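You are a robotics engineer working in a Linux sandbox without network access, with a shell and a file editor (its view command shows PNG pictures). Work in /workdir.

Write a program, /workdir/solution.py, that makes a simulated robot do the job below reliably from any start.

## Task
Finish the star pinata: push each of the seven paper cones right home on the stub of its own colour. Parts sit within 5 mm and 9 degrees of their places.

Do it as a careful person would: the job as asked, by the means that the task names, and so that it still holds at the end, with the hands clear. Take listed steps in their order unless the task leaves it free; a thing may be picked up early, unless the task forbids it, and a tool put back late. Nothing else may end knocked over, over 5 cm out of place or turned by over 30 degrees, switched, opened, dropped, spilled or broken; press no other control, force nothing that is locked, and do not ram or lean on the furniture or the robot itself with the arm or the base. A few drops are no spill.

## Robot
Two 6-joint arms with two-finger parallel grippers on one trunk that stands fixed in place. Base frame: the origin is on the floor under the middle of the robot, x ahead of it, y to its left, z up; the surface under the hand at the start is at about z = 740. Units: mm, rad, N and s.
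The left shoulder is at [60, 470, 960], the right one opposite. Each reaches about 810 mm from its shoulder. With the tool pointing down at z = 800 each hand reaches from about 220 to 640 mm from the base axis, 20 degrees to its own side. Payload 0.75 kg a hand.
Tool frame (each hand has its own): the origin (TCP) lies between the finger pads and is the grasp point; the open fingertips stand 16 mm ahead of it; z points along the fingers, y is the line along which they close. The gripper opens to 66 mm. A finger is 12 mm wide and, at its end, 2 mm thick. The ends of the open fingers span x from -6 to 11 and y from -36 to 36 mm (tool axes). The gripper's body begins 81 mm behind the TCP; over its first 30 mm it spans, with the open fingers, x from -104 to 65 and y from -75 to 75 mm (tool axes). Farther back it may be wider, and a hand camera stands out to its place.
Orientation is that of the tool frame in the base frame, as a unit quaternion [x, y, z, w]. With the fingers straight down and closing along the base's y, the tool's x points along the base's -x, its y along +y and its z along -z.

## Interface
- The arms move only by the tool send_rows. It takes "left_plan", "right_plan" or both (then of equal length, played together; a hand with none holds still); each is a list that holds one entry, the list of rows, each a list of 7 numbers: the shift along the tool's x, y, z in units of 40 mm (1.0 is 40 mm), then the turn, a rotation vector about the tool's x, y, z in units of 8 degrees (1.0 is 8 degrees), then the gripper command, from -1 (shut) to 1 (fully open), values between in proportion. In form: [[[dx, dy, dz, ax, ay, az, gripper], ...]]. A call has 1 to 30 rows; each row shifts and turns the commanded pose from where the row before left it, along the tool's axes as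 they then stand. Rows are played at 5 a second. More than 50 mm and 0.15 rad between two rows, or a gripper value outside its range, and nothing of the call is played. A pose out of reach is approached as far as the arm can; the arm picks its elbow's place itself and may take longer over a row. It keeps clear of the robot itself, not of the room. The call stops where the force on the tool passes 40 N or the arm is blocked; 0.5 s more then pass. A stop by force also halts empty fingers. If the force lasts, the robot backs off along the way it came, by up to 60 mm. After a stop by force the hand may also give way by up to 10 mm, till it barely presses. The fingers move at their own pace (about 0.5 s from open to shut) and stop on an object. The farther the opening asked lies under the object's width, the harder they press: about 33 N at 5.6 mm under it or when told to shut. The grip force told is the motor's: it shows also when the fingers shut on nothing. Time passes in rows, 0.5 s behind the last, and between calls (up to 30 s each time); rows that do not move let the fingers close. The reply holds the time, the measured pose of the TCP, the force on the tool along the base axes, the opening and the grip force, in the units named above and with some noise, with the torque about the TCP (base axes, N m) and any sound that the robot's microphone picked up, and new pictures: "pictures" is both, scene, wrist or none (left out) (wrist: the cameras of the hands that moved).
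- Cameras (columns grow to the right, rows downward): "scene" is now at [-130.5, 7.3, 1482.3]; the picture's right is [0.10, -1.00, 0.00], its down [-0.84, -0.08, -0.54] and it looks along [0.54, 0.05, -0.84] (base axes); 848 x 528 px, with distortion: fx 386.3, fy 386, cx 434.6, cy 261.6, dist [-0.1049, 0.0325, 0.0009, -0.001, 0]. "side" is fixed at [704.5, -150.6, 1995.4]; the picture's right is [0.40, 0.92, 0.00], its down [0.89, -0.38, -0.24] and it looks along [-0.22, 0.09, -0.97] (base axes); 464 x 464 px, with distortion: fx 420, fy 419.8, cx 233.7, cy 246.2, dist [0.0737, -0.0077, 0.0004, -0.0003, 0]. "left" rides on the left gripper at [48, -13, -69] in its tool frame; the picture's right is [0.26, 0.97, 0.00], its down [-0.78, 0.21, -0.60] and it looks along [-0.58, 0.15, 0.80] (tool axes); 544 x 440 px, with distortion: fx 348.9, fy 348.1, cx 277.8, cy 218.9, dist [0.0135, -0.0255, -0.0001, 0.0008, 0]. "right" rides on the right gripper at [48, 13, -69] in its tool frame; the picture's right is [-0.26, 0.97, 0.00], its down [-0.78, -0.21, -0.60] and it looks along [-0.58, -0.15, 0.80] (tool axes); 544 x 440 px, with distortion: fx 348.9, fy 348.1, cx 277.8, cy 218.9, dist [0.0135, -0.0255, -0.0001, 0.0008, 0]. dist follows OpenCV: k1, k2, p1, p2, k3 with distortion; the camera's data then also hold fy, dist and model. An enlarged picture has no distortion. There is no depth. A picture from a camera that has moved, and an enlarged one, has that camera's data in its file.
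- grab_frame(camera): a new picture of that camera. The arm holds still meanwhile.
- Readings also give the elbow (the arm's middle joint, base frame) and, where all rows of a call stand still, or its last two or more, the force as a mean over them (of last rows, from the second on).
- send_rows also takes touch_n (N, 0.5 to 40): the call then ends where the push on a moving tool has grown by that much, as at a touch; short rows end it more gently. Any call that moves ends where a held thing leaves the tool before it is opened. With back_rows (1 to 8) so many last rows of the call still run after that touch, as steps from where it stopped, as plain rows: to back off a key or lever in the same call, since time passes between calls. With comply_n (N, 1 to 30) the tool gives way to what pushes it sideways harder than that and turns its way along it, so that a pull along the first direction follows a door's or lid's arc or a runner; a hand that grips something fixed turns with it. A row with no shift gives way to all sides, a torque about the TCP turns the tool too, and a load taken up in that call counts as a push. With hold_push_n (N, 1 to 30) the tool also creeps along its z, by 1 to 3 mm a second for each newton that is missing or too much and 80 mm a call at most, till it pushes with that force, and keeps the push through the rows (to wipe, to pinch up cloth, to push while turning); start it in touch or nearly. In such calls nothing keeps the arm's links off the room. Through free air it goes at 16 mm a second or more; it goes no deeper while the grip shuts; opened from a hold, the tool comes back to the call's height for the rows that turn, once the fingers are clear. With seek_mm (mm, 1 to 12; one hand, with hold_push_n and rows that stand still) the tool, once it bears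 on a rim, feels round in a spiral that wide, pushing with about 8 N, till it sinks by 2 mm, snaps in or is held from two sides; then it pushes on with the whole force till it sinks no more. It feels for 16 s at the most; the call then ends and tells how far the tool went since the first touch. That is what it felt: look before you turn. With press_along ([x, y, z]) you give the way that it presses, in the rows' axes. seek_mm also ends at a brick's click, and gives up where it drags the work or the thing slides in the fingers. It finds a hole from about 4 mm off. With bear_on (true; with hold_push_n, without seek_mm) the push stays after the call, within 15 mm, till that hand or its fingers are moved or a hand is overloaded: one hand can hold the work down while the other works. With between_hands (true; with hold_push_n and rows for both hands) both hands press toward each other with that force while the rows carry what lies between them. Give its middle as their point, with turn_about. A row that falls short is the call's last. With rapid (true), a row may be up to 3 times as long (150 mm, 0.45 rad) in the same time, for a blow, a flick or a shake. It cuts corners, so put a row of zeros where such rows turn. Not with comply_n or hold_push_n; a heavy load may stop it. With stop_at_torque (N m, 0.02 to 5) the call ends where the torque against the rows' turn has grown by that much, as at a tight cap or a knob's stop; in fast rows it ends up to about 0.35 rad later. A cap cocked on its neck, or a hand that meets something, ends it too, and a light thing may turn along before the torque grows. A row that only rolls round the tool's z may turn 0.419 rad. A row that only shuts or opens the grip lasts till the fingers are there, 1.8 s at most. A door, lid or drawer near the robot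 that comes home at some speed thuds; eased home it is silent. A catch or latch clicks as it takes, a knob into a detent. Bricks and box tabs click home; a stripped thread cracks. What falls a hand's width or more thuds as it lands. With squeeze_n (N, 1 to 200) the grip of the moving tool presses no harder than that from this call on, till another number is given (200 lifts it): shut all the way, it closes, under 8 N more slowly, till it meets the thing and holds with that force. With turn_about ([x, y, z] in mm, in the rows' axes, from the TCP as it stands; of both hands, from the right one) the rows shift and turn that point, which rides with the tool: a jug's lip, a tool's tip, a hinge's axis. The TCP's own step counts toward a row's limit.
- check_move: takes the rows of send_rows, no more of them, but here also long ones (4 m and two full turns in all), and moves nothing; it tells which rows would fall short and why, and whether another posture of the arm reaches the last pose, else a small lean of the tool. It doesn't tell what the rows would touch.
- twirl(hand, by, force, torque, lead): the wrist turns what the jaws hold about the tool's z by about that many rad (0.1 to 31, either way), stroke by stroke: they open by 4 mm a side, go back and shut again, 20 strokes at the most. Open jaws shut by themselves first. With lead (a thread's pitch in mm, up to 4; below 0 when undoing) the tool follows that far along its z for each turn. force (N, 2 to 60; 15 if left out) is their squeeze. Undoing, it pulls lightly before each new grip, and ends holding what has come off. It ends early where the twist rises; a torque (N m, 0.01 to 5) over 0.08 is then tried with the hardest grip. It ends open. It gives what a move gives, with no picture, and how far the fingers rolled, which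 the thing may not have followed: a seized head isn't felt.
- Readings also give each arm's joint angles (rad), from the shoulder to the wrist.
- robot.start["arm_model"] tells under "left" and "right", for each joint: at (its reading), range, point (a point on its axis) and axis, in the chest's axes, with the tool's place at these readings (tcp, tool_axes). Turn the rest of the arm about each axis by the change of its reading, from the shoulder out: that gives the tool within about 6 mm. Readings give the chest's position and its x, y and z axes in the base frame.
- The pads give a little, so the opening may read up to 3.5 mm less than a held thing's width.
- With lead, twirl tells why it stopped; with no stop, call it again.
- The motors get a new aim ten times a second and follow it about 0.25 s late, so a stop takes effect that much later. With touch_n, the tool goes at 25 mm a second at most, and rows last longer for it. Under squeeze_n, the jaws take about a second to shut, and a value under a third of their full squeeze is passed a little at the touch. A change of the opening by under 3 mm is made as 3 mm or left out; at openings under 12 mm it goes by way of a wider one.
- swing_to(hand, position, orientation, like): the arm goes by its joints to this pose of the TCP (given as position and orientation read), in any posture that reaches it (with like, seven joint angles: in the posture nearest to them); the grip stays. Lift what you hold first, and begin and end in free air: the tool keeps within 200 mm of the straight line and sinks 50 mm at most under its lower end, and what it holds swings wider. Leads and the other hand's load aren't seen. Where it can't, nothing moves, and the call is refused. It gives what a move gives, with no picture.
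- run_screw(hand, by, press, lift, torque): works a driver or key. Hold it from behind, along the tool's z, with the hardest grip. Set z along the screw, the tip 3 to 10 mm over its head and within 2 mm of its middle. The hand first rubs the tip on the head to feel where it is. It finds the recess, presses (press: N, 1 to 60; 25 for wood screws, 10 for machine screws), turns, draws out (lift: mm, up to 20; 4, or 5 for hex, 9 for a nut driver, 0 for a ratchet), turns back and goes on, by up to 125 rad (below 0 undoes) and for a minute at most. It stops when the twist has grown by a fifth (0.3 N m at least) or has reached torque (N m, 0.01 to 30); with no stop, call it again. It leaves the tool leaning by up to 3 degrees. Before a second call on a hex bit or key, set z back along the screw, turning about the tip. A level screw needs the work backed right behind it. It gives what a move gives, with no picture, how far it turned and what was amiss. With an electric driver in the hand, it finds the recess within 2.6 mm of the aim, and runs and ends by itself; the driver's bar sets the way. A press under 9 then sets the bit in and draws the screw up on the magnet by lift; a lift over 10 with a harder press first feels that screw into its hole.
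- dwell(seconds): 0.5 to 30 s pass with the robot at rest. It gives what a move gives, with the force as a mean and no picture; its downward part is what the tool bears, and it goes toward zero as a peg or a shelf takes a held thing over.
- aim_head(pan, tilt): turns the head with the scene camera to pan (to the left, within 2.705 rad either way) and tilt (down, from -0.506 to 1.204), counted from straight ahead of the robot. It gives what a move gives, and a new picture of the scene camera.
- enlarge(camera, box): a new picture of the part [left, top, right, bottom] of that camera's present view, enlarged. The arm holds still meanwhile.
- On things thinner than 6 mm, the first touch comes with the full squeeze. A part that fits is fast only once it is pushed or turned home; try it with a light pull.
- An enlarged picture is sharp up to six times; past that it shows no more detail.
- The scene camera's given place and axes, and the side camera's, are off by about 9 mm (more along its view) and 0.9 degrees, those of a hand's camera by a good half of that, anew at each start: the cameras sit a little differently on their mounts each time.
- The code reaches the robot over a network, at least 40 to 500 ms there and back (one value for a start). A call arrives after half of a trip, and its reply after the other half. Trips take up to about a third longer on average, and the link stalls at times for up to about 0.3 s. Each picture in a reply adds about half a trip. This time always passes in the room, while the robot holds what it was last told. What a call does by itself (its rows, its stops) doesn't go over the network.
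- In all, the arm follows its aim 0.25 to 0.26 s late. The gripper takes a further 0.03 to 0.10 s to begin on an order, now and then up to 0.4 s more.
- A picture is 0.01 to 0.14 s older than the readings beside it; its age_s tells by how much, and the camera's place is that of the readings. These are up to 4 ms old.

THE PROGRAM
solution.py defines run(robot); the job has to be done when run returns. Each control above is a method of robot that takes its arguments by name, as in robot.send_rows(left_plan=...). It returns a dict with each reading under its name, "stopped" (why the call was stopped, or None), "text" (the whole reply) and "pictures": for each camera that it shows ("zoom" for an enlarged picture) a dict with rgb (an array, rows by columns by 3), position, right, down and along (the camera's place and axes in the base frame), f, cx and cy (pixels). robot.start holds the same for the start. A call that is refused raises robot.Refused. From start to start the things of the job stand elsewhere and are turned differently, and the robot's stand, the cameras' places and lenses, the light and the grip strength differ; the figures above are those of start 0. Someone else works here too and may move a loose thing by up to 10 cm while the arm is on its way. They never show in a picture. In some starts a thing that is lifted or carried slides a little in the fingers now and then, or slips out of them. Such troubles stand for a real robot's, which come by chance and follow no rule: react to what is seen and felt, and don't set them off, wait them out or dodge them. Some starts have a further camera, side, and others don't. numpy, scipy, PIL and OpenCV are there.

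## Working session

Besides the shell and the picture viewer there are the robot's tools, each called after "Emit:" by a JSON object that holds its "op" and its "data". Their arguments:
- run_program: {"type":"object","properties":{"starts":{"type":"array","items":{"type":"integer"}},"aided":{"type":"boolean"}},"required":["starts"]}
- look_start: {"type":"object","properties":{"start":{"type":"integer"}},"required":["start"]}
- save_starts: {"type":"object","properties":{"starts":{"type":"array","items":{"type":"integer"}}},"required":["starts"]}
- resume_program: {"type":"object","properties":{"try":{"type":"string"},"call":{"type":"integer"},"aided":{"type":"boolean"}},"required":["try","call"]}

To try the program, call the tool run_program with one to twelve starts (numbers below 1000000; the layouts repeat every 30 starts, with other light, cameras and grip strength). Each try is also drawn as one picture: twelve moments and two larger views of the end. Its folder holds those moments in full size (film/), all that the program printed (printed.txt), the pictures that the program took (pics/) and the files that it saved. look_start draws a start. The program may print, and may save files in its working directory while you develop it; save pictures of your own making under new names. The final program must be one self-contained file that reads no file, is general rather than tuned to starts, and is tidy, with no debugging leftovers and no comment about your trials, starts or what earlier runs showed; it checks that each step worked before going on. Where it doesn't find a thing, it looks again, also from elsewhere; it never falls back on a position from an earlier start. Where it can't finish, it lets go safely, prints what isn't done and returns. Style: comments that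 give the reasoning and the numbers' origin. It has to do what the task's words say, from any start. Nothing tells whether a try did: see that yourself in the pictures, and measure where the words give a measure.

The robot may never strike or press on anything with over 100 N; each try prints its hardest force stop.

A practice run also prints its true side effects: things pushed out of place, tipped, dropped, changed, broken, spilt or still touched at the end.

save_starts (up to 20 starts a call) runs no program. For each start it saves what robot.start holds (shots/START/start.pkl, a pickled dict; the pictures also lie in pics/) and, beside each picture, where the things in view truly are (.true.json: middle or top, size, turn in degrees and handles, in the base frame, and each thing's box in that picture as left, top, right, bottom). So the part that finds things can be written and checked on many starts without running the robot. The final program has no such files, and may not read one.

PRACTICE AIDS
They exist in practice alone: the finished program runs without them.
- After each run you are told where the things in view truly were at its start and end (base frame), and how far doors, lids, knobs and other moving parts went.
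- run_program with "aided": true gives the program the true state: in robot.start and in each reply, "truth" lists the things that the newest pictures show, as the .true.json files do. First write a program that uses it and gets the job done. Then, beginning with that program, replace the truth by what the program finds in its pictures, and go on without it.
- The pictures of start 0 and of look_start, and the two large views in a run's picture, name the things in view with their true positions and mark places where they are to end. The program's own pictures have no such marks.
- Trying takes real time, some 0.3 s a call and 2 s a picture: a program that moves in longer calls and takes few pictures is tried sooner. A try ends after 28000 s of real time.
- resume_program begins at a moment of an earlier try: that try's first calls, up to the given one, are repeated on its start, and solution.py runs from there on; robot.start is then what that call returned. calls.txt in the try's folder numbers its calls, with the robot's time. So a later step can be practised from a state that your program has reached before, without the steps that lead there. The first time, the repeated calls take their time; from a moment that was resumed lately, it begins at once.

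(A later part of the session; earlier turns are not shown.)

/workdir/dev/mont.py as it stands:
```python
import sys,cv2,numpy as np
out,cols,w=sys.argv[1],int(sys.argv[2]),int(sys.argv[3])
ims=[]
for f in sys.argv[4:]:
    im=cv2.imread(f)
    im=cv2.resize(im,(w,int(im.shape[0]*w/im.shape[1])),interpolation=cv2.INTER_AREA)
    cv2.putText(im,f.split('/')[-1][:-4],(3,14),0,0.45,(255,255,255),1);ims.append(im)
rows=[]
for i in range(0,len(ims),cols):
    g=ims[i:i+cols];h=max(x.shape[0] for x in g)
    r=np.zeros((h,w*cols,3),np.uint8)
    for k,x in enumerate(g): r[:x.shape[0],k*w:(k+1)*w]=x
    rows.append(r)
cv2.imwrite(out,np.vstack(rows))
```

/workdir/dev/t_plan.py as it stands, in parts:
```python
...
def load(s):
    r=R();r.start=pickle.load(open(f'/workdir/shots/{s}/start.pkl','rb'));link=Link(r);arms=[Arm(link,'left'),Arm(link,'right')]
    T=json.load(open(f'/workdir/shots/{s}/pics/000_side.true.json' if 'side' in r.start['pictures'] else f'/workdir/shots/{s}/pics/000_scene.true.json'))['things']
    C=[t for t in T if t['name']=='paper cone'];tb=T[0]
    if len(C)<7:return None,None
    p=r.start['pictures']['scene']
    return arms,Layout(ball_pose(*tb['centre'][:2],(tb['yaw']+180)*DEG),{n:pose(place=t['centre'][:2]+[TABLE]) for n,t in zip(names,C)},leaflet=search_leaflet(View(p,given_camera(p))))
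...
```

```bash
cd /workdir && cat src/p4_plan.py; cat dev/t_plan.py
```

```text
# ------------------------------------------------------------------------------------------------
# Room to move. Arms and things are strings of beads: rows of x, y, z and radius.
# ------------------------------------------------------------------------------------------------
# One finger (y counts from its pad), then the gripper's rail, its two cameras and its motor.
FINGER_BEADS = np.array([[3.5, 1, 10, 7], [3.5, 4, -5, 9], [3.5, 6, -22, 13], [-6.5, 9, -42, 12],
                         [13.5, 9, -42, 12], [-12.5, 11, -64, 13], [19.5, 11, -64, 13]])
GRIPPER_BEADS = np.array([[0, y, -100, 31] for y in (-54, -18, 18, 54)] + [
    [-79, 0, -107, 28], [-45, 0, -120, 20], [53, -10, -77, 17], [53, 10, -77, 17],
    [0, 0, -140, 35], [0, 0, -175, 34], [0, 0, -200, 36]])
CONE_BEADS = np.array([[0, 0, s, r] for s, r in
                       ((11, 24), (32, 21), (55, 16), (75, 11), (93, 8), (112, 12))])
CORE_BEAD = np.array([[0, 0, 0, 70]])
STUB_BEAD = np.array([[0, 0, 86, 19]])
FOOT_BEADS = np.array([[*about(2, k * 45 * DEG)[:2, 0] * 48, -108, 20] for k in range(8)])
BASE_BEADS = np.array([[60, y, 880, 70] for y in (-470, 470)])
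DECK_EDGE, DECK_TOP = 178.0, 833.0      # the platform that the arms are mounted on


def placed(frame, beads):
    points = carry(frame, beads[:, :3])
    return np.concatenate([points, np.broadcast_to(beads[:, 3:], points.shape[:-1] + (1,))], -1)


def arm_beads(arm, joints, opening, load=None):
    """`load` are the beads of a held thing, in the tool's frame."""
    elbow, wrist, hand = arm.frames(joints)
    finger = FINGER_BEADS + [0, opening / 2, 0, 0]
    beads = [finger, finger * [1, -1, 1, 1], GRIPPER_BEADS] + ([] if load is None else [load])
    shoulder = arm.shoulder[:3, 3]
    limbs = np.stack([shoulder + (elbow - shoulder) * k for k in (0.6, 0.8)]
                     + [elbow + (wrist - elbow) * k / 6 for k in range(6)], -2)
    limbs = np.concatenate([limbs, np.full(limbs.shape[:-1] + (1,), 42.0)], -1)
    return np.concatenate([placed(hand, np.vstack(beads)), limbs], -2)


class Room:
    """What has to be kept clear of."""

    def __init__(self, beads, leaflet):
        self.beads = np.vstack([BASE_BEADS] + beads)
        self.leaflet = leaflet

    def clearance(self, beads):
        """The least gap between each string of beads and all but the table (mm)."""
        points, radii = beads[..., :3], beads[..., 3]
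        x, y, z = np.moveaxis(points, -1, 0)
        others = cdist(points.reshape(-1, 3), self.beads[:, :3]) - self.beads[:, 3]
        gaps = [others.min(1).reshape(radii.shape), np.maximum(x - DECK_EDGE, z - DECK_TOP),
                np.maximum(740 - np.abs(y), z - 1000)]      # other furniture stands at the sides
        if self.leaflet is not None:
            box, half = self.leaflet
            outside = np.maximum(np.abs((points - box[:3, 3]) @ box[:3, :3]) - half, 0)
            gaps.append(np.linalg.norm(outside, axis=-1))
        return (np.min(gaps, 0) - radii).min(-1)


def over_table(beads):
    return (beads[..., 2] - beads[..., 3]).min(-1) - TABLE


class Layout:
    """Where the things are believed to be."""

    def __init__(self, ball=None, loose=(), seated=(), leaflet=None):
        self.ball = ball
        self.loose = dict(loose)         # cones on the table
        self.seated = dict(seated)       # cones on the ball, each in its stub's frame
        self.leaflet = leaflet

    def copy(self, ball=None):
        return Layout(self.ball if ball is None else ball, self.loose, self.seated, self.leaflet)

    def cone(self, colour):
        if colour in self.seated:
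            return self.ball @ stub_frame(colour) @ self.seated[colour]
        return self.loose[colour]

    def star_beads(self, spare=None):
        """The ball with its cones, in its own frame; without the stub that a hand works at."""
        beads = [FOOT_BEADS] + ([CORE_BEAD] if spare is None else [])
        for colour in ORDER:
            if colour != spare:
                beads.append(placed(stub_frame(colour), STUB_BEAD) if colour not in self.seated else
                             placed(stub_frame(colour) @ self.seated[colour], CONE_BEADS))
        return np.vstack(beads)

    def room(self, cone=None, stub=None, star=True, more=()):
        """All things but the loose cone or the stub that a hand works at."""
        beads = [placed(c, CONE_BEADS) for colour, c in self.loose.items() if colour != cone]
        if star and self.ball is not None:
            beads.append(placed(self.ball, self.star_beads(stub)))
        return Room(beads + list(more), self.leaflet)


def reach_left(joints):
    """How far a posture is from the joints' limits and from a straight elbow, in mm's worth."""
    return np.min([100 * (np.minimum(joints - LOWEST, HIGHEST - joints).min(-1) - 0.05),
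                   60 * (joints[..., 2] - CRANK - 0.25), 100 * (2.05 - np.abs(joints[..., 4]))], 0)


def rate(arm, hands, room, opening=OPEN, load=None):
    """Marks ways of moving, each a series of nearby poses, in both postures of the wrist.

    A pose's mark is its clearance or the reach left, whichever is less. Fine work is also kept
    away from a straight wrist, where small moves spin the forearm. Gives joints and marks.
    """
    joints = arm.postures(hands)
    marks = np.minimum(reach_left(joints), 100 * (np.abs(joints[..., 4]) - 0.1))
    marks[..., 1:][np.abs(np.diff(joints, axis=-2)).max(-1) > 0.7] = -99
    worth = np.minimum.accumulate(marks, -1) > 0
    marks[worth] = np.minimum(marks[worth], room.clearance(arm_beads(arm, joints[worth], opening, load)))
    return joints, marks


def route(arm, goal, room):
    """Corners of a short and roomy way for the joints, from where they are to a goal."""
    start, dice = arm.goal, np.random.default_rng(0)
    load = None if arm.held is None else placed(arm.held, CONE_BEADS)
    best = (np.inf, None)
    for attempt in range(400):
        # Corners lie near the straight way, with the shoulder raised; later ones stray farther.
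        corners = start + np.sort(dice.uniform(-0.3, 1.3, 2)).clip(0, 1)[:, None] * (goal - start)
        if attempt:
            spread = np.array([0.2, 0.1, 0.25, 0.4, 0.4, 0.4]) * min(attempt / 60, 2)
            corners += dice.normal(size=(2, 6)) * spread
            corners[:, 1] -= dice.uniform(0, 0.6)
            if reach_left(corners).min() < 0:
                continue
        corners = np.vstack([start, corners, goal])
        # Each joint counts by the length that it swings, in mm.
        levers = np.array([450, 450, 400, 150, 200, 120])
        path = np.vstack([np.linspace(a, b, int(np.linalg.norm((b - a) * levers) / 15) + 2)
                          for a, b in zip(corners, corners[1:])])
        gone = np.r_[0, np.cumsum(np.linalg.norm(np.diff(path, axis=0) * levers, axis=1))]
        beads = arm_beads(arm, path, arm.read("finger_gap"), load)
        gaps = np.minimum(room.clearance(beads), over_table(beads))
        # On its way an arm trails by up to 20 mm. Only near the ends may there be less room.
        wanted = np.minimum(np.minimum(gaps[0] + gone / 5, gaps[-1] + (gone[-1] - gone) / 5) - 3, 35)
        if not attempt and (gaps > wanted).all():
            return [goal]
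        cost = gone[-1] + (np.maximum(40 - gaps, 0) ** 2).sum() / 2
        if (gaps > np.minimum(wanted, 15) - 3).all() and cost < best[0]:
            best = (cost, list(corners[1:]))
        if attempt >= 50 and best[1]:
            break
    if best[1] is None:
        raise Trouble(f"there is no free way for the {arm.name} arm")
    return best[1]


# ------------------------------------------------------------------------------------------------
# Plans. A hand on a round thing is `frame @ grip`: the frame is the thing's, spun about its axis,
# and the hand leans in from the frame's -x side.
# ------------------------------------------------------------------------------------------------
def grip_at(place, slant, depth):
    """The fingers' middle plane (x = 3.5 in the tool's frame) through a place on the axis."""
    return along(place) @ pose(about(1, np.pi - slant * DEG)) @ pose(place=[-3.5, 0, -depth])


# On a cone's collar. At 47 degrees the tassel just clears the gripper's body and the hand's camera
# the table, and that camera looks past the cone's mouth at the stub. Over a lying cone the body
# needs 10 degrees more.
CONE_GRIP = grip_at(16, 47, 4)
LYING_GRIP = grip_at(16, 57, 4)
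BALL_GRIPS = [grip_at(91, lean, 0) for lean in (10, 25, 40)]    # the fingertips just over the rosette
APPROACH = np.array([-55.0, 0.0, 30.0])     # from here the hand's camera sees the place of the grip
LIFT = 150.0                                # a lifted cone clears the standing ones
STAND_OFF = 128.0                           # along a stub: its tip is in view, 27 mm from the cone
GOOD, LEAST = 14.0, 3.0                     # marks that are wanted, and that will do at need

Plan = namedtuple("Plan", "mark arm frame grip joints")


def spun(frame, degrees):
    return frame @ pose(about(2, np.asarray(degrees) * DEG))


def drawn_back(frame, share):
    return frame @ pose(place=share * APPROACH)


def upright(cone):
    return cone[2, 2] > 0.7


def best_plan(arm, frames, grip, joints, marks):
    """Of ways that have room enough, the one with the least twisted wrist."""
    worst = marks.min(-1)
    liking = (np.minimum(worst, 24) + np.minimum(reach_left(joints).min(-1), 50) / 10
              - np.abs(joints[..., 0, 3]) - np.abs(joints[..., 0, 5]) / 2)
    wrist, way = np.unravel_index(np.argmax(np.where(worst > LEAST, liking + 99, worst)), worst.shape)
    return Plan(worst[wrist, way], arm, frames[way], grip, joints[wrist, way, 0])


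def plan_take(arm, layout, colour):
    """How to take a cone from the table and lift it."""
    cone = layout.loose[colour]
    if upright(cone):
        frames, grip = spun(cone, np.arange(0, 360, 10)), CONE_GRIP
    else:
        frames, grip = with_y_toward(cone, np.cross(UP, cone[:3, 2]))[None], LYING_GRIP
    ways = ([drawn_back(frames, share) for share in (1, 0.5)]
            + [shifted(frames, share * LIFT * UP) for share in (0, 0.33, 0.67, 1)])
    return best_plan(arm, frames, grip, *rate(arm, np.stack(ways, 1) @ grip, layout.room(cone=colour),
                                              load=placed(inv(grip), CONE_BEADS)))


def plan_put(arm, layout, colour, grip=CONE_GRIP):
    """How to push a cone on its stub and leave it there. The frame is that of the seat."""
    spins = np.arange(0, 360, 10) if colour == TOP else np.arange(-70, 71, 10)
    frames = spun(layout.ball @ stub_frame(colour) @ along(SEAT), spins)
    ways = ([frames @ along(share * (STAND_OFF - SEAT)) for share in (1, 0.5, 0)]
            + [drawn_back(frames, share) for share in (0.5, 1)])
    return best_plan(arm, frames, grip, *rate(arm, np.stack(ways, 1) @ grip, layout.room(colour, colour)))


def plan_cone(arms, layout, colour, least):
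    """The best way to take a cone that also lets it be put on; None if its mark is too low."""
    plans = []
    for arm in arms:
        if np.linalg.norm(layout.loose[colour][:2, 3] - arm.shoulder[:2, 3]) > 800:
            continue
        put = plan_put(arm, layout, colour, CONE_GRIP if upright(layout.loose[colour]) else LYING_GRIP)
        if put.mark >= least:
            take = plan_take(arm, layout, colour)
            plans.append(take._replace(mark=min(take.mark, put.mark)))
    return max((plan for plan in plans if plan.mark >= least), key=lambda plan: plan.mark, default=None)


def turn_to(start, end, way):
    """The turn from one ball pose to another: the shorter one (way 0) or the longer one (1)."""
    short = wrap(yaw_of(end) - yaw_of(start))
    return short - way * np.copysign(2 * np.pi, short)


def ball_path(start, end, angle, count=24):
    share = np.linspace(0, 1, count + 1)
    x, y = (start[:2, 3] + np.outer(share, end[:2, 3] - start[:2, 3])).T
    return ball_pose(x, y, yaw_of(start) + share * angle)


def plan_stroke(arms, layout, target):
    """The grip on the top stub that brings the ball farthest toward a target.

    Gives the plan and the ball's poses on the way, or None.
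    """
    path = ball_path(layout.ball, target, turn_to(layout.ball, target, 0))
    around = layout.room(star=False)
    gaps = around.clearance(placed(path, layout.star_beads()))
    if gaps.min() < min(GOOD, gaps[0] - 1):
        return None
    best = (0, None)
    for arm, grip in product(arms, BALL_GRIPS):
        frames = spun(layout.ball, np.arange(0, 360, 15))
        carried = path @ (inv(layout.ball) @ frames)[:, None]
        ways = np.concatenate([drawn_back(frames, 1)[:, None], drawn_back(frames, 0.5)[:, None], carried], 1)
        joints, marks = rate(arm, ways @ grip, around)
        # Wherever the stroke ends, the hand has to be able to draw back.
        marks[..., 2:] = np.minimum(marks[..., 2:], rate(arm, drawn_back(carried, 1) @ grip, around)[1])
        for wrist, way in np.ndindex(marks.shape[:2]):
            count = int((np.minimum.accumulate(marks[wrist, way]) > 8).sum())
            worth = count + marks[wrist, way, :count].min(initial=30) / 31
            if count > 4 and worth > best[0]:
                best = (worth, (Plan(0, arm, frames[way], grip, joints[wrist, way, 0]), path[:count - 2]))
    return best[1]


def streak(arms, layout, order, least):
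    """The marks of the cones that can be put on, one after another, with the ball left as it is."""
    layout, marks = layout.copy(), []
    for colour in order:
        plan = plan_cone(arms, layout, colour, least)
        if plan is None:
            break
        marks.append(min(plan.mark, 24))
        del layout.loose[colour]
        layout.seated[colour] = along(SEAT)
    return marks


def plan_ball(arms, layout, order, spots, least):
    """The pose for the ball in which most of the next cones can be put on, or None.

    Cones sit loosely on their stubs, so the ball is best handled early and seldom.
    """
    here = layout.ball[:2, 3]
    feet = np.array([cone[:2, 3] for cone in layout.loose.values()])
    around = layout.room(star=False)
    # Both arms reach best 370 mm ahead of the middle; the star's points reach out 190 mm.
    crowding = np.maximum(190 - cdist(spots, feet), 0).sum(1)
    places = []
    for spot in spots[np.argsort(np.linalg.norm(spots - [370, 0], axis=1) + crowding)]:
        path = ball_path(layout.ball, ball_pose(*spot, 0), 0)
        gaps = around.clearance(placed(path, layout.star_beads()))
        if gaps.min() > min(GOOD + 4, gaps[0] - 1) and all(np.linalg.norm(spot - p) > 45 for p in places):
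            places.append(spot)
        if len(places) == 6:
            break
    options = []
    for place, yaw in product([here] + places, np.arange(0, 360, 15) * DEG):
        target = ball_pose(*place, yaw)
        marks = streak(arms, layout.copy(target), order, least)
        if marks:
            effort = abs(turn_to(layout.ball, target, 0)) + 3 * (place is not here)
            options.append((30 * len(marks) + min(marks) + np.mean(marks) / 2 - effort, len(options), target))
    for _, _, target in sorted(options, reverse=True)[:12]:
        if plan_stroke(arms, layout, target):
            return target
    return None


import sys,pickle,json,time,glob
exec(''.join(open(f).read() for f in sorted(glob.glob('/workdir/src/p[1-4]*.py'))))
from scipy.spatial import ConvexHull
np.set_printoptions(precision=0,suppress=True,linewidth=200)
names='pink yellow green orange blue purple red'.split()
class R: pass
def load(s):
    r=R();r.start=pickle.load(open(f'/workdir/shots/{s}/start.pkl','rb'));link=Link(r);arms=[Arm(link,'left'),Arm(link,'right')]
    T=json.load(open(f'/workdir/shots/{s}/pics/000_side.true.json' if 'side' in r.start['pictures'] else f'/workdir/shots/{s}/pics/000_scene.true.json'))['things']
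    C=[t for t in T if t['name']=='paper cone'];tb=T[0]
    if len(C)<7:return None,None
    p=r.start['pictures']['scene']
    return arms,Layout(ball_pose(*tb['centre'][:2],(tb['yaw']+180)*DEG),{n:pose(place=t['centre'][:2]+[TABLE]) for n,t in zip(names,C)},leaflet=search_leaflet(View(p,given_camera(p))))
def spots_of(lay):
    P=np.array([c[:2,3] for c in lay.loose.values()]+[lay.ball[:2,3]-[40,0]]);H=ConvexHull(np.vstack([P,P+[150,0]])).equations
    g=np.mgrid[290:620:20.,-260:261:20.].reshape(2,-1).T
    return g[((g-[30,0])@H[:,:2].T+H[:,2]).max(1)<0]
if __name__=='__main__':
  for s in map(int,sys.argv[1:]):
    arms,lay=load(s)
    if not arms:print(s,'skip');continue
    spots=spots_of(lay);t0=time.time();o=f'{s} ball {lay.ball[:2,3]}'
    for it in range(20):
        order=[c for c in ORDER if c in lay.loose]
        if not order:break
        p=plan_cone(arms,lay,order[0],GOOD) if it else None
        if p:
            o+=f' {order[0][:2]}{p.arm.name[0].upper()}{p.mark:.0f}';del lay.loose[order[0]];lay.seated[order[0]]=along(SEAT);continue
        tg=plan_ball(arms,lay,order,spots,GOOD+3)
        if tg is None:
            o+=f' STUCK {order[0]} '+str([round(plan_take(a,lay,order[0]).mark) for a in arms]);break
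        o+=f' | {tg[:2,3]} {yaw_of(tg)/DEG:.0f} ('
        for k in range(5):
            st=plan_stroke(arms,lay,tg)
            if st is None:o+='X';break
            o+=st[0].arm.name[0];lay.ball=st[1][-1]
            if len(st[1])==25:break
        o+=')'
    print(o,f'{time.time()-t0:.0f}s',flush=True)
```

```bash
cd /workdir && cat dev/hook.py dev/x2.py dev/build.sh dev/per0.py dev/t_see.py; ls dev runs shots/0 shots/0/pics
```

```text
# ---------------- dev hooks (not in final) ----------------
import pickle
np.set_printoptions(precision=1,suppress=True,linewidth=220)
NAMES='pink yellow green orange blue purple red'.split()
def show(arm,tag=''):
    r=arm.link.reply;g=arm.frames(arm.goal)[2];e=twist(g,arm.hand)
    extra=[l for l in r['text'].split('\n') if not l.startswith(('left','right','time','chest','head'))]
    print(f"{tag} t{r['time']} {arm.name} p",arm.hand[:3,3],'err',e[:3],e[3:]/DEG,'bias',arm.bias/DEG,'F',arm.read('wrist_force'),'gap',arm.read('finger_gap'),arm.read('grasp_force'),extra)
def truth(link,name):
    return [t for t in link.reply.get('truth') or [] if t['name']==name]
def draw(view,name,bodies):
    im=np.ascontiguousarray(view.rgb[:,:,::-1]).astype(np.uint8);im=cv2.resize(im,None,fx=1.5,fy=1.5)
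    for shape,body,hidden,ball in bodies:
        P,N,o,f,n=match_outline(view,shape,body,4,hidden,ball)
        for u,ok in zip(view.project(P),f):
            cv2.circle(im,tuple(int(x) for x in np.round((u+.5)*1.5-.5)),1,(255,255,255) if ok else (255,255,0),-1)
    cv2.imwrite(name+'.jpg',im)
_correct=Arm.correct
def correct(self):
    if VERBOSE:print('   miss',(self.goal-self.joints)/DEG*10,twist(self.hand,self.frames(self.goal)[2])[:3],'bias',self.bias/DEG,'slack',self.slack/DEG)
    _correct(self)
Arm.correct=correct;VERBOSE=False
def setup(robot):
    link=Link(robot);L,R=Arm(link,'left'),Arm(link,'right')
    T=robot.start['truth'];tb=[t for t in T if t['name']=='pinata ball'][0]
    ball=ball_pose(*tb['centre'][:2],(tb['yaw']+180)*DEG)
    pics={a.name:[robot.start['pictures'][a.name]] for a in(L,R)}
    for a in(L,R):
        park=pose(about(2,0)@about(1,np.pi),[360,a.side*560,1100])
        a.follow([nearest(a.postures(park),a.goal)])
        pics[a.name].append(link.picture(a.name))
        s=search_camera_shift(pics[a.name],a.mount);a.mount=shifted(a.mount,s);print(a.name,'shift',s)
    link.call('aim_head',pan=-0.05,tilt=0.78)
    cones={n:pose(place=t['centre'][:2]+[TABLE]) for n,t in zip(NAMES,truth(link,'paper cone'))}
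    return link,L,R,ball,cones
def calib(a,ball):
    az0=np.arctan2(*(ball[:2,3]-a.shoulder[:2,3])[::-1])
    for k,(daz,th,back) in enumerate([(0,20,170),(0.6,40,150),(-0.6,5,130)]):
        H=pose(place=ball[:3,3])@pose(about(2,az0+daz))@pose(about(1,np.pi-(th+30)*DEG))@along(-back-30)@pose(about(1,25*DEG))
        a.follow([nearest(a.postures(H),a.goal)]);v=a.look()
        B0,sc=search_ball(v) if k==0 else (ball,0)
        B,sh=fit_outline(v,ball_shape(),ball,[25,25,25,5,5,5],25 if k==0 else 12,ball='self',start=B0)
        d=twist(ball,B);print('view',sc,sh,d[:3],d[3:]/DEG);draw(v,f'cal{a.name}{k}',[(ball_shape(),B,None,B)])
        a.learn(v,B,ball,[1.5,1.5,1.5,.5,.5,1]);print('errors',a.errors[:6]/DEG,a.errors[6:9],a.errors[9:]/DEG)
def mkroom(ball,cones,skip=None,top=True):
    return Room([placed(ball,BALL_BEADS)]+([placed(ball,TOP_BEAD)] if top else [])+[placed(c,CONE_BEADS) for n,c in cones.items() if n!=skip],None)
def approach(a,name,ball,cones):
    c=cones[name];room=mkroom(ball,cones,name)
    spins=np.arange(0,360,10)*DEG;G=c@cone_grip(spins)
    seq=np.stack([backed(G,55,30),backed(G,25,15),G,backed(G,0,50),backed(G,0,100),backed(G,0,150)],1)
    J,m=rate(a,seq,room,OPEN);m=m.min(-1);b,i=np.unravel_index(np.argmax(m),m.shape);print('best',m.max(),spins[i]/DEG,J[b,i,2])
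    hover=backed(G[i],75,150)@pose(about(1,25*DEG))
    a.follow(route(a,nearest(a.postures(hover),J[b,i,0]),mkroom(ball,cones)));show(a,'hover')
    for k,(bk,up) in enumerate([(55,30),(25,15),(0,0)]):
        v=a.look();C,sh=fit_outline(v,cone_shape(name),c,[10,10,4,1.5,1.5,1],15 if k==0 else 6);d=twist(c,C);print('cone',sh,d[:3],d[3:]/DEG);draw(v,f'{name}{k}',[(cone_shape(name),C,None,None)])
        c=pose(place=C[:3,3]);H=backed(c@cone_grip(spins[i]),bk,up)
        if k==0:a.follow(route(a,nearest(a.postures(H),J[b,i,0]),mkroom(ball,cones)))
        a.settle(H,1.0 if k==2 else 2);show(a,'go')
    v=a.look();C,sh=fit_outline(v,cone_shape(name),c,[4,4,4,1.5,1.5,1],4);d=twist(c,C);print('cone',sh,d[:3],d[3:]/DEG);draw(v,name+'3',[(cone_shape(name),C,None,None)])
    return c
def measure(a,name,tag,guess):
    v=a.look();g=a.hand@guess;C,sh=fit_outline(v,cone_shape(name),g,[5,5,5,8,8,8],5)
    held=with_y_toward(inv(a.hand)@C,[0,1,0]);d=twist(inv(cone_grip(0.)),held);print('held',sh,d[:3],d[3:]/DEG)
    return v,held
def seeball(a,name,tag,ball,held,doubt,search):
    v,held=measure(a,name,tag,held);C=a.hand@held
    hid=cv2.dilate(v.cover(cone_solids(C)),np.ones((9,9)))
    B,sh=fit_outline(v,ball_shape(),ball,doubt,search,hidden=hid,ball='self');d=twist(ball,B);print('ball',sh,d[:3],d[3:]/DEG)
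    draw(v,tag,[(cone_shape(name),C,None,None),(ball_shape(),B,hid,B)])
    rel=inv(B@stub_frame(name))@C;print('   cone in stub',rel[:3,3],rel[:3,2]/DEG)
    return B,held
def rel_truth(link,name):
    tb=truth(link,'pinata ball')[0];Bt=ball_pose(*tb['centre'][:2],(tb['yaw']+180)*DEG)
    o=[(carry(inv(Bt@stub_frame(name)),np.array([t['centre']]))[0]-[0,0,60.5+SEAT],t['tilt']) for t in truth(link,'paper cone')]
    print('      truth ball',tb['centre'],tb['yaw'],tb['tilt'],name,min(o,key=lambda x:np.linalg.norm(x[0])))
def insert(link,a,name,ball,cones,depths):
    c=approach(a,name,ball,cones)
    a.grip(0,squeeze_n=12);show(a,'grip')
    a.line([shifted(a.hand,150*UP)],15);show(a,'lift')
    v,held=measure(a,name,'h',inv(cone_grip(0.)));del cones[name]
    spins=np.arange(-20,21,10)*DEG if name!='red' else np.arange(0,360,10)*DEG
    def H(ball,spin,s):return ball@stub_frame(name)@pose(about(2,spin))@along(s)@inv(held)
    seq=np.stack([H(ball,spins,s) for s in(150,113,90,68)],1)
    J,m=rate(a,seq,mkroom(ball,cones,top=name!='red'),45);m=np.minimum(m.min(-1),0)+20*np.minimum(ease(J).min(-1),60)/60-abs(spins)*(name!='red');b,i=np.unravel_index(np.argmax(m),m.shape);print('best',m.max(),spins[i]/DEG,J[b,i,2]);sp=spins[i]
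    a.follow(route(a,J[b,i,0],mkroom(ball,cones),placed(held,CONE_BEADS)));a.settle(H(ball,sp,130),2)
    ball,held=seeball(a,name,name+'i0',ball,held,[6,6,4,1,1,2],8)
    for k,s in enumerate((115,)):
        a.settle(H(ball,sp,s),1.3,5);show(a,f's{s}')
        ball,_=seeball(a,name,f'{name}i{k+1}',ball,held,[2,2,2,.5,.5,1],3)
    a.settle(H(ball,sp,105),1.3,5)
    S=ball@stub_frame(name)
    for s,look in depths:
        a.line([H(ball,sp,s)],3);rel=inv(S)@a.hand@held;print('aim',s,'read',rel[:3,3],'F',S[:3,:3].T@a.read('wrist_force'),a.read('finger_gap'),[l for l in link.reply['text'].split('\n') if 'heard' in l])
        if look:a.look();rel_truth(link,name)
    a.grip(60);show(a,'open');a.look();rel_truth(link,name)
    a.line([a.hand@along(-70)]);v=a.look();rel_truth(link,name)
    link.call('dwell',seconds=20);a.look();rel_truth(link,name)
    cones[name]=S@along(SEAT)
#!/bin/bash
# build.sh extra files... -> solution.py
cd /workdir; cat src/p*.py "$@" > solution.py; python3 -c "import ast;ast.parse(open('solution.py').read())"
from lib0 import *
import json
from scipy.optimize import least_squares
HUE={'red':(2,9,0.60),'orange':(22,9,0.76),'yellow':(46,12,0.62),'green':(118,35,0.35),'blue':(222,22,0.35),'purple':(285,27,0.33),'pink':(340,13,0.42),'gold':(39,12,0.45)}
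RING=['orange','blue','purple','pink','yellow','green']
def load(f):
    p=json.load(open(f.replace('.png','.json')));p={k:(np.array(v,float) if isinstance(v,list) else v) for k,v in p.items()}
    p['rgb']=cv2.imread(f)[:,:,::-1].copy();return p
def member(rgb,c):
    hsv=cv2.cvtColor(np.ascontiguousarray(rgb,np.float32)/255,cv2.COLOR_RGB2HSV)
    h,w,s=HUE[c]
    dh=np.abs((hsv[...,0]-h+180)%360-180)
    return np.clip((w-dh)/4+.5,0,1)*np.clip((hsv[...,1]-s)/.1+.5,0,1)*np.clip((hsv[...,2]-.09)/.06,0,1)
class View:
    def __init__(s,p):
        s.rgb=p['rgb'].astype(np.float32);s.T=mk(Rot.from_matrix(np.c_[p['right'],p['down'],p['along']]).as_matrix(),p['position'])
        s.f=np.array([p['f'],p.get('fy',p['f'])]);s.c=np.array([p['cx'],p['cy']]);s.k=p.get('dist',np.zeros(5))
    def px(s,X,T=None):
        T=s.T if T is None else T
        c=(X-T[:3,3])@T[:3,:3];x=c[...,0]/c[...,2];y=c[...,1]/c[...,2];r=x*x+y*y;k=s.k
        g=1+k[0]*r+k[1]*r*r
        return np.stack([x*g+2*k[2]*x*y+k[3]*(r+2*x*x),y*g+k[2]*(r+2*y*y)+2*k[3]*x*y],-1)*s.f+s.c
def frame(a):
    a=unit(a);x=unit(np.cross(a,[0.3,1,0.01]));return np.c_[x,np.cross(a,x),a]
def edges(v,u,n,col,R,flip=False):
    t=np.arange(-R-6,R+7.);tn=np.c_[-n[:,1],n[:,0]]
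    P=0
    for o in(-1.5,0,1.5):
        g=(u[:,None]+n[:,None]*t[None,:,None]+o*tn[:,None]).astype(np.float32)
        P=P+cv2.remap(v.rgb,g[...,0],g[...,1],cv2.INTER_LINEAR,borderMode=cv2.BORDER_REPLICATE)/3
    m=member(P,col)
    cs=np.c_[np.zeros(len(m)),np.cumsum(m,1)];i=np.arange(6,2*R+7)
    sc=(cs[:,i]-cs[:,i-5]-cs[:,i+6]+cs[:,i+1])/5
    k=np.argmax(sc-0.25*np.abs(t[i])/R,1);ok=sc[np.arange(len(k)),k]>0.4
    k=k+6;a=np.arange(len(k))[:,None]
    pos=t[k].copy()
    for it in range(2):
        k=np.clip(np.round(pos+R+6).astype(int),4,2*R+8)
        W=P[a,k[:,None]+np.arange(-4,5)]
        ci=W[:,:2].mean(1);co=W[:,-2:].mean(1);d=ci-co
        al=np.clip(((W[:,2:7]-co[:,None])*d[:,None]).sum(2)/((d*d).sum(1)[:,None]+1e-6),-.1,1.1)
        pos=t[k]-2.5+al.sum(1)
    e=u+n*pos[:,None];H,Wd=v.rgb.shape[:2]
    ok&=(e[:,0]>4)&(e[:,1]>4)&(e[:,0]<Wd-5)&(e[:,1]<H-5)&(np.linalg.norm(d,axis=1)>14)
    return e,ok,co
def side(p0,p1,eye,n,lo=.1,hi=.9):
    ta=(p0[1]-p1[1])/(p1[0]-p0[0]);c=(p0[1]-ta*(eye[2]-p0[0]))/np.hypot(*eye[:2])
    if abs(c)>.95:return np.zeros(0),np.zeros(0)
    f=np.arctan2(eye[1],eye[0])+np.repeat([-1,1],n)*np.arccos(c)
    return np.tile(np.linspace(lo,hi,n),2),f
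def pt(sr,f): return np.c_[sr[1]*np.cos(f),sr[1]*np.sin(f),sr[0]+0*f]
def samples(feats,eye):
    """feats: (kind,colour,names...) -> list of (fn(shape)->X, tangent, outward, colour, tag)"""
    out=[]
    for kind,col,tag,fn,arg in feats:
        if kind=='side':
            p0,p1=fn(S0);t,f=side(p0,p1,eye,*arg)
            if not len(t):continue
            g=lambda S,t=t,f=f,fn=fn:pt(np.outer(fn(S)[0],1-t)+np.outer(fn(S)[1],t),f)
            out.append((g,pt(p1,f)-pt(p0,f),pt((0,1),f),col,tag))
        else:
            p=fn(S0);f=np.arange(arg[0])*2*np.pi/arg[0];X=pt(p,f);E=eye-X;E/=np.linalg.norm(E,axis=1)[:,None]
            n1=pt((np.sin(arg[1]),np.cos(arg[1])),f);n2=pt((np.sin(arg[2]),np.cos(arg[2])),f)
            if kind=='rim': k=(n1*E).sum(1)*(n2*E).sum(1)<0;o=n1+n2
            else: k=(n1*E).sum(1)>.3;o=n2
            f=f[k]
            if len(f): out.append((lambda S,f=f,fn=fn:pt(fn(S),f),pt((0,1),f+np.pi/2),o[k],col,tag))
    return out
S0={}
d=np.radians
def stubf(c):
    L='Lt' if c=='red' else 'L'
    return [('side',c,'side',lambda S:((S[L]-S['ls'],S['r']),(S[L]-S['lc'],S['r2'])),(8,)),
     ('side',c,'cham',lambda S:((S[L]-S['lc'],S['r2']),(S[L],S['rt'])),(3,.25,.8)),
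     ('rim',c,'tip',lambda S:(S[L],S['rt']),(40,d(20),d(90))),
     ('rim',c,'sh',lambda S:(S[L]-S['lc'],S['r2']),(40,0,d(20))),
     ('rim',c,'ros',lambda S:(S[L]-S['lr'],S['rr']),(41,0,d(90))),
     ('rim',c,'ros2',lambda S:(S[L]-S['lr2'],S['rr']),(41,d(-90),0))]
def conef(c):
    return [('side',c,'cone',lambda S:((32,S['c0']),(100,S['c1'])),(20,.03,.95)),
     ('side',c,'collar',lambda S:((2,S['f0']),(18,S['f1'])),(8,)),
     ('rim',c,'mouth',lambda S:(0,S['m']),(48,d(-90),0)),
     ('mark','gold','b0',lambda S:(S['b0'],S['rb0']),(48,0,d(-90))),
     ('mark','gold','b1',lambda S:(S['b1'],S['rb1']),(48,d(8),d(90))),
     ('side','gold','band',lambda S:((S['b0'],S['rb0']),(S['b1'],S['rb1'])),(3,.3,.7))]
def stubM(c,S):
    if c=='red':return np.eye(3)
    a=d(60*RING.index(c)+180);e=d(S['e']);return rv([0,0,a])@rv([0,np.pi/2-e,0])
def collect(v,T,parts,R):
    obs=[]
    for Mf,feats in parts:
        W=T[:3,:3]@Mf(S0);eye=W.T@(v.T[:3,3]-T[:3,3])
        for g,tg,o,col,tag in samples(feats,eye):
            X=g(S0)@W.T+T[:3,3];u=v.px(X);tt=v.px(X+.01*tg@W.T)-u;n=np.c_[-tt[:,1],tt[:,0]];n/=np.linalg.norm(n,axis=1)[:,None]
            n*=np.sign(((v.px(X+.01*o@W.T)-u)*n).sum(1))[:,None]
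            e,ok,co=edges(v,u,n,col,R)
            obs.append((Mf,g,e,n,ok,tag,u,col))
    return obs
def resid(v,T,obs,S):
    return np.concatenate([((v.px(g(S)@(T[:3,:3]@Mf(S)).T+T[:3,3])-e)*n).sum(1)[ok] for Mf,g,e,n,ok,tag,u,col in obs])
def upd(T,x): return mk(rv(x[3:6]/100)@T[:3,:3],T[:3,3]+x[:3])
def draw(v,obs,z=2):
    im=cv2.resize(v.rgb.astype(np.uint8)[:,:,::-1],None,fx=z,fy=z,interpolation=cv2.INTER_CUBIC)
    for Mf,g,e,n,ok,tag,u,col in obs:
        for a,b,k in zip(u,e,ok):
            cv2.circle(im,tuple(int(x) for x in (a+.5)*z),1,(255,255,255) if k else (0,0,0),-1)
            if k: cv2.line(im,tuple(int(x) for x in (a+.5)*z),tuple(int(x) for x in (b+.5)*z),(255,255,0))
    return im
def fit(items,free,Rs,fix=None):
    for R in Rs:
        O=[collect(v,T,parts,R) for v,T,parts in items]
        def res(x):
            S=dict(S0)
            for k,val in zip(free,x[6*len(items):]):S[k]+=val
            r=[resid(v,upd(T,x[6*i:]),O[i],S) for i,(v,T,_) in enumerate(items)]
            return np.concatenate(r+[x*0.03]+([fix(S)] if fix else []))
        x=least_squares(res,np.zeros(6*len(items)+len(free)),loss='cauchy',f_scale=max(.6,R/6),max_nfev=25).x
        for i,it in enumerate(items): it[1]=upd(it[1],x[6*i:])
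        for k,val in zip(free,x[6*len(items):]):S0[k]+=val
    return [collect(v,T,parts,R) for v,T,parts in items]
S0.update(e=25,L=100,Lt=100,ls=28,lc=8,r=17,r2=17,rt=14,lr=31,lr2=36,rr=28,c0=19.5,c1=3.5,f0=22,f1=21.3,m=21,b0=20,b1=28,rb0=21.3,rb1=21)
BALL=[((lambda S,c=c:stubM(c,S)),stubf(c)) for c in RING+['red']]
def CONE(c): return [(lambda S:np.eye(3),conef(c))]
S0.update(e=22,L=100.6,Lt=100.6,r=16.4,r2=16.4,rt=13.5,lc=5.1,lr=32,lr2=38.4,rr=26.6)
S0.update(c0=20,c1=4,f0=23.1,f1=23,m=22.6,b0=20,b1=28,rb0=22.4,rb1=21.55)
import sys,pickle,json,time
exec(open('/workdir/src/p1_base.py').read()+open('/workdir/src/p2_see.py').read())
np.set_printoptions(precision=1,suppress=True,linewidth=200)
names='pink yellow green orange blue purple red'.split()
for s in range(0,30,2):
    st=pickle.load(open(f'/workdir/shots/{s}/start.pkl','rb'));T=json.load(open(f'/workdir/shots/{s}/pics/000_side.true.json'))['things']
    for cam in('scene','side'):
        p=st['pictures'][cam];v=View(p,given_camera(p));t0=time.time()
        B,sc=search_ball(v);t1=time.time();tb=T[0]
        B2,sh=fit_outline(v,ball_shape(),B,[20,20,20,2,2,10],15,ball='self')
        o=f"{s} {cam} ball {sc:.1f} {sh:.2f} {B2[:2,3]-tb['centre'][:2]} {np.degrees(wrap(yaw_of(B2)-np.radians(tb['yaw']+180))):.0f} |"
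        C=[t for t in T if t['name']=='paper cone']
        for n,t in zip(names,C):
            c,ov=search_cone(v,n,B2)
            if c is not None:o+=f" {n[:2]} {ov:.2f}{'L' if c[2,2]<.5 else ''} {np.linalg.norm(c[:2,3]-t['centre'][:2]):.0f}"
        L=search_leaflet(v) if cam=='scene' else None
        print(o,(L[0][:2,3],L[1][1].round()) if L else '',f'{t1-t0:.1f} {time.time()-t1:.1f}')
dev:
an3.py
an4.py
an5.py
build.sh
cal1.py
cal2.py
cal3.py
col.py
e1.py
e2.py
e3.py
fing.py
hook.py
lib0.py
mont.py
per0.py
plat.py
t_plan.py
t_see.py
x1.py
x2.py
x3.py

runs:
002_start1
004_start3
005_start3
006_start2
007_start3
007_start7
008_start0
009_start0
010_start0
011_start3
012_start3
013_start3

shots/0:
pics
start.pkl

shots/0/pics:
000_left.json
000_left.png
000_left.true.json
000_right.json
000_right.png
000_right.true.json
000_scene.json
000_scene.png
000_scene.true.json
000_side.json
000_side.png
000_side.true.json
```

View /workdir/start0/pics/000_scene.png

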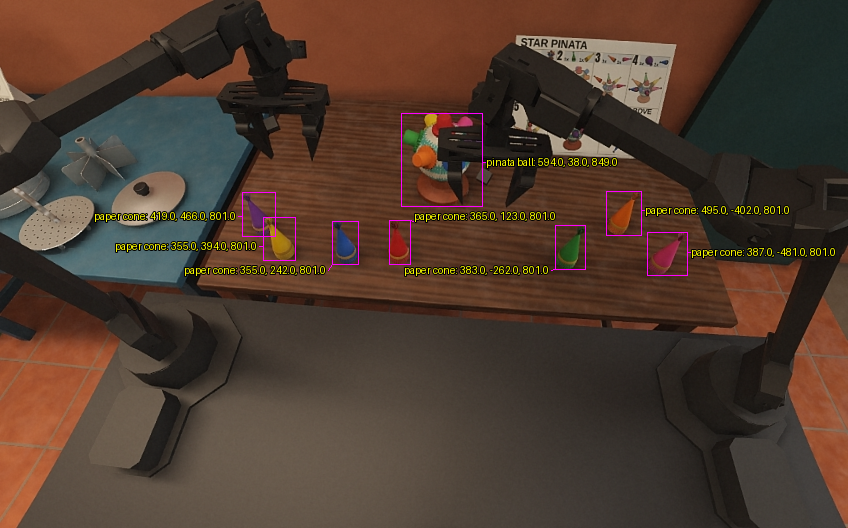

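```bash
cd /workdir && cat shots/0/pics/000_side.true.json | head -c 2500; echo; python3 dev/mont.py /tmp/m.jpg 3 1800 shots/17/pics/000_scene.png shots/28/pics/000_scene.png shots/29/pics/000_scene.png shots/17/pics/000_side.png shots/28/pics/000_side.png shots/29/pics/000_side.png; ls runs/013_start3 runs/013_start3/pics | head -60
```

```text
{"time_s": 0.0, "things": [{"name": "pinata ball", "centre": [594.0, 38.0, 849.0], "size": [197.0, 178.0, 219.0], "yaw": -35.0, "tilt": 0, "foot_top_z": [740.0, 959.0], "box": [246, 245, 318, 319]}, {"name": "paper cone", "centre": [387.0, -481.0, 801.0], "size": [45.0, 45.0, 121.0], "yaw": 62.0, "tilt": 0, "foot_top_z": [740.0, 861.0], "box": [69, 283, 96, 301]}, {"name": "paper cone", "centre": [355.0, 394.0, 801.0], "size": [45.0, 45.0, 121.0], "yaw": 96.0, "tilt": 0, "foot_top_z": [740.0, 861.0], "box": [340, 156, 363, 183]}, {"name": "paper cone", "centre": [383.0, -262.0, 801.0], "size": [45.0, 45.0, 121.0], "yaw": -17.0, "tilt": 0, "foot_top_z": [740.0, 861.0], "box": [146, 251, 165, 271]}, {"name": "paper cone", "centre": [495.0, -402.0, 801.0], "size": [45.0, 45.0, 121.0], "yaw": -62.0, "tilt": 0, "foot_top_z": [740.0, 861.0], "box": [111, 308, 133, 325]}, {"name": "paper cone", "centre": [355.0, 242.0, 801.0], "size": [45.0, 45.0, 121.0], "yaw": -142.0, "tilt": 0, "foot_top_z": [740.0, 861.0], "box": [297, 176, 315, 201]}, {"name": "paper cone", "centre": [419.0, 466.0, 801.0], "size": [45.0, 45.0, 121.0], "yaw": 43.0, "tilt": 0, "foot_top_z": [740.0, 861.0], "box": [371, 166, 395, 192]}, {"name": "paper cone", "centre": [365.0, 123.0, 801.0], "size": [45.0, 45.0, 121.0], "yaw": 105.0, "tilt": 0, "foot_top_z": [740.0, 861.0], "box": [263, 194, 279, 218]}]}
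runs/013_start3:
b0.jpg
b1.jpg
calleft0.jpg
calleft1.jpg
calleft2.jpg
calls.txt
calright0.jpg
calright1.jpg
calright2.jpg
film
film.png
orange0.jpg
orange1.jpg
orange2.jpg
orange3.jpg
orangei0.jpg
orangei1.jpg
pics
printed.txt
red0.jpg
red1.jpg
red2.jpg
red3.jpg
redi0.jpg
redi1.jpg
solution.py

runs/013_start3/pics:
000_left.json
000_left.png
000_right.json
000_right.png
000_scene.json
000_scene.png
000_side.json
000_side.png
002_left.json
002_left.png
005_right.json
005_right.png
006_scene.json
006_scene.png
008_right.json
008_right.png
012_right.json
012_right.png
015_right.json
015_right.png
019_right.json
019_right.png
025_right.json
025_right.png
028_right.json
028_right.png
032_right.json
032_right.png
037_right.json
037_right.png
044_right.json
```

View /tmp/m.jpg

```text
read_image /tmp/m.jpg failed: ret.returncode=1, ret.stderr=b'convert: the picture is 5400x2920 pixels; each side may be at most 4096\n'
```

```bash
cd /workdir && cat dev/mont.py; python3 dev/mont.py /tmp/m.jpg 3 640 shots/17/pics/000_scene.png shots/28/pics/000_scene.png shots/29/pics/000_scene.png shots/17/pics/000_side.png shots/28/pics/000_side.png shots/29/pics/000_side.png
cat > /tmp/lay.py <<'E'
import json
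for s in range(30):
    T=json.load(open(f'/workdir/shots/{s}/pics/000_side.true.json'))['things']
    print(s,'ball',T[0]['centre'][:2],T[0]['yaw'],' '.join(f"{n[:2]}({t['centre'][0]:.0f},{t['centre'][1]:.0f})" for n,t in zip('pink yellow green orange blue purple red'.split(),[t for t in T if t['name']=='paper cone'])),[t['name'] for t in T[1:] if t['name']!='paper cone'])
E
python3 /tmp/lay.py
```

```text
import sys,cv2,numpy as np
out,cols,w=sys.argv[1],int(sys.argv[2]),int(sys.argv[3])
ims=[]
for f in sys.argv[4:]:
    im=cv2.imread(f)
    im=cv2.resize(im,(w,int(im.shape[0]*w/im.shape[1])),interpolation=cv2.INTER_AREA)
    cv2.putText(im,f.split('/')[-1][:-4],(3,14),0,0.45,(255,255,255),1);ims.append(im)
rows=[]
for i in range(0,len(ims),cols):
    g=ims[i:i+cols];h=max(x.shape[0] for x in g)
    r=np.zeros((h,w*cols,3),np.uint8)
    for k,x in enumerate(g): r[:x.shape[0],k*w:(k+1)*w]=x
    rows.append(r)
cv2.imwrite(out,np.vstack(rows))
0 ball [594.0, 38.0] -35.0 pi(387,-481) ye(355,394) gr(383,-262) or(495,-402) bl(355,242) pu(419,466) re(365,123) []
1 ball [519.0, -100.0] -47.0 pi(387,-415) ye(292,442) gr(325,-230) or(524,-324) bl(363,244) pu(609,397) re(450,310) []
2 ball [504.0, 33.0] 59.0 pi(476,-409) ye(572,308) gr(323,-171) or(576,-221) bl(389,272) pu(703,344) re(460,283) ['steamer lid', 'steamer rack']
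3 ball [407.0, 12.0] 63.0 pi(376,-346) ye(330,452) gr(371,-235) or(540,-192) bl(267,273) pu(366,301) re(269,190) []
4 ball [448.0, -98.0] -22.0 pi(548,-393) ye(483,254) gr(358,-358) or(664,-351) bl(463,127) pu(594,193) re(599,104) []
5 ball [522.0, -178.0] 140.0 pi(392,-587) ye(436,200) gr(446,-489) or(446,-375) bl(338,6) pu(606,118) re(499,55) []
6 ball [497.0, -11.0] -139.0 pi(551,-307) ye(505,424) gr(508,-220) or(596,-193) bl(356,209) pu(449,255) re(566,246) []
7 ball [389.0, -3.0] -115.0 pi(506,-531) ye(390,306) gr(365,-212) or(530,-394) bl(311,207) pu(516,338) re(471,235) []
8 ball [490.0, 16.0] 88.0 pi(545,-474) ye(365,382) gr(333,-281) or(552,-323) bl(332,119) pu(648,273) re(424,260) []
9 ball [419.0, -162.0] -98.0 pi(478,-503) ye(350,239) gr(378,-458) or(525,-420) bl(440,134) pu(612,184) re(464,58) []
10 ball [542.0, -119.0] -25.0 pi(418,-489) ye(383,297) gr(355,-217) or(417,-346) bl(430,179) pu(560,306) re(498,68) []
11 ball [532.0, -91.0] -3.0 pi(599,-501) ye(384,296) gr(471,-372) or(495,-297) bl(516,61) pu(582,379) re(432,177) []
12 ball [532.0, -101.0] -109.0 pi(490,-464) ye(425,275) gr(394,-421) or(455,-280) bl(245,244) pu(516,280) re(407,204) []
13 ball [500.0, -42.0] -145.0 pi(377,-502) ye(352,263) gr(487,-392) or(608,-428) bl(485,200) pu(587,305) re(649,138) []
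14 ball [477.0, -239.0] -108.0 pi(468,-542) ye(396,187) gr(405,-448) or(569,-442) bl(329,-1) pu(478,124) re(569,-56) []
15 ball [472.0, -76.0] 31.0 pi(628,-403) ye(575,219) gr(395,-355) or(591,-250) bl(398,146) pu(547,333) re(474,121) ['steamer lid', 'steamer rack']
16 ball [442.0, -130.0] 128.0 pi(523,-502) ye(490,312) gr(375,-376) or(568,-399) bl(376,244) pu(603,285) re(382,59) []
17 ball [661.0, -105.0] 166.0 pi(396,-510) ye(405,112) gr(438,-273) or(517,-270) bl(426,-99) pu(646,79) re(507,131) []
18 ball [475.0, -48.0] 26.0 pi(402,-403) ye(424,214) gr(381,-241) or(520,-290) bl(423,296) pu(630,302) re(679,151) []
19 ball [537.0, -116.0] -94.0 pi(366,-483) ye(339,240) gr(412,-327) or(450,-477) bl(340,-39) pu(584,202) re(376,133) []
20 ball [538.0, -164.0] -10.0 pi(471,-534) ye(372,305) gr(355,-418) or(451,-330) bl(457,223) pu(697,193) re(387,97) []
21 ball [328.0, -30.0] 28.0 pi(339,-342) ye(511,342) gr(346,-256) or(419,-350) bl(342,158) pu(605,225) re(455,172) []
22 ball [526.0, -68.0] 70.0 pi(543,-470) ye(516,305) gr(387,-259) or(535,-315) bl(429,174) pu(626,178) re(528,185) []
23 ball [541.0, -51.0] 0.0 pi(528,-419) ye(610,410) gr(498,-277) or(602,-375) bl(356,103) pu(691,322) re(522,327) []
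24 ball [417.0, -20.0] -53.0 pi(620,-375) ye(440,359) gr(387,-413) or(591,-256) bl(308,266) pu(678,168) re(588,134) []
25 ball [452.0, -149.0] -175.0 pi(597,-506) ye(526,302) gr(433,-333) or(667,-233) bl(398,246) pu(655,349) re(555,156) []
26 ball [548.0, -43.0] -32.0 pi(435,-507) ye(278,268) gr(396,-415) or(616,-231) bl(290,93) pu(559,296) re(360,183) ['pinata leaflet']
27 ball [408.0, -135.0] 155.0 pi(364,-469) ye(429,248) gr(349,-377) or(442,-408) bl(379,169) pu(542,130) re(405,79) []
28 ball [402.0, -72.0] -180.0 pi(408,-347) ye(359,312) gr(548,-202) or(558,-299) bl(266,164) pu(440,268) re(580,27) []
29 ball [424.0, -21.0] 89.0 pi(463,-355) ye(336,254) gr(382,-339) or(552,-380) bl(428,188) pu(681,228) re(601,60) []
```

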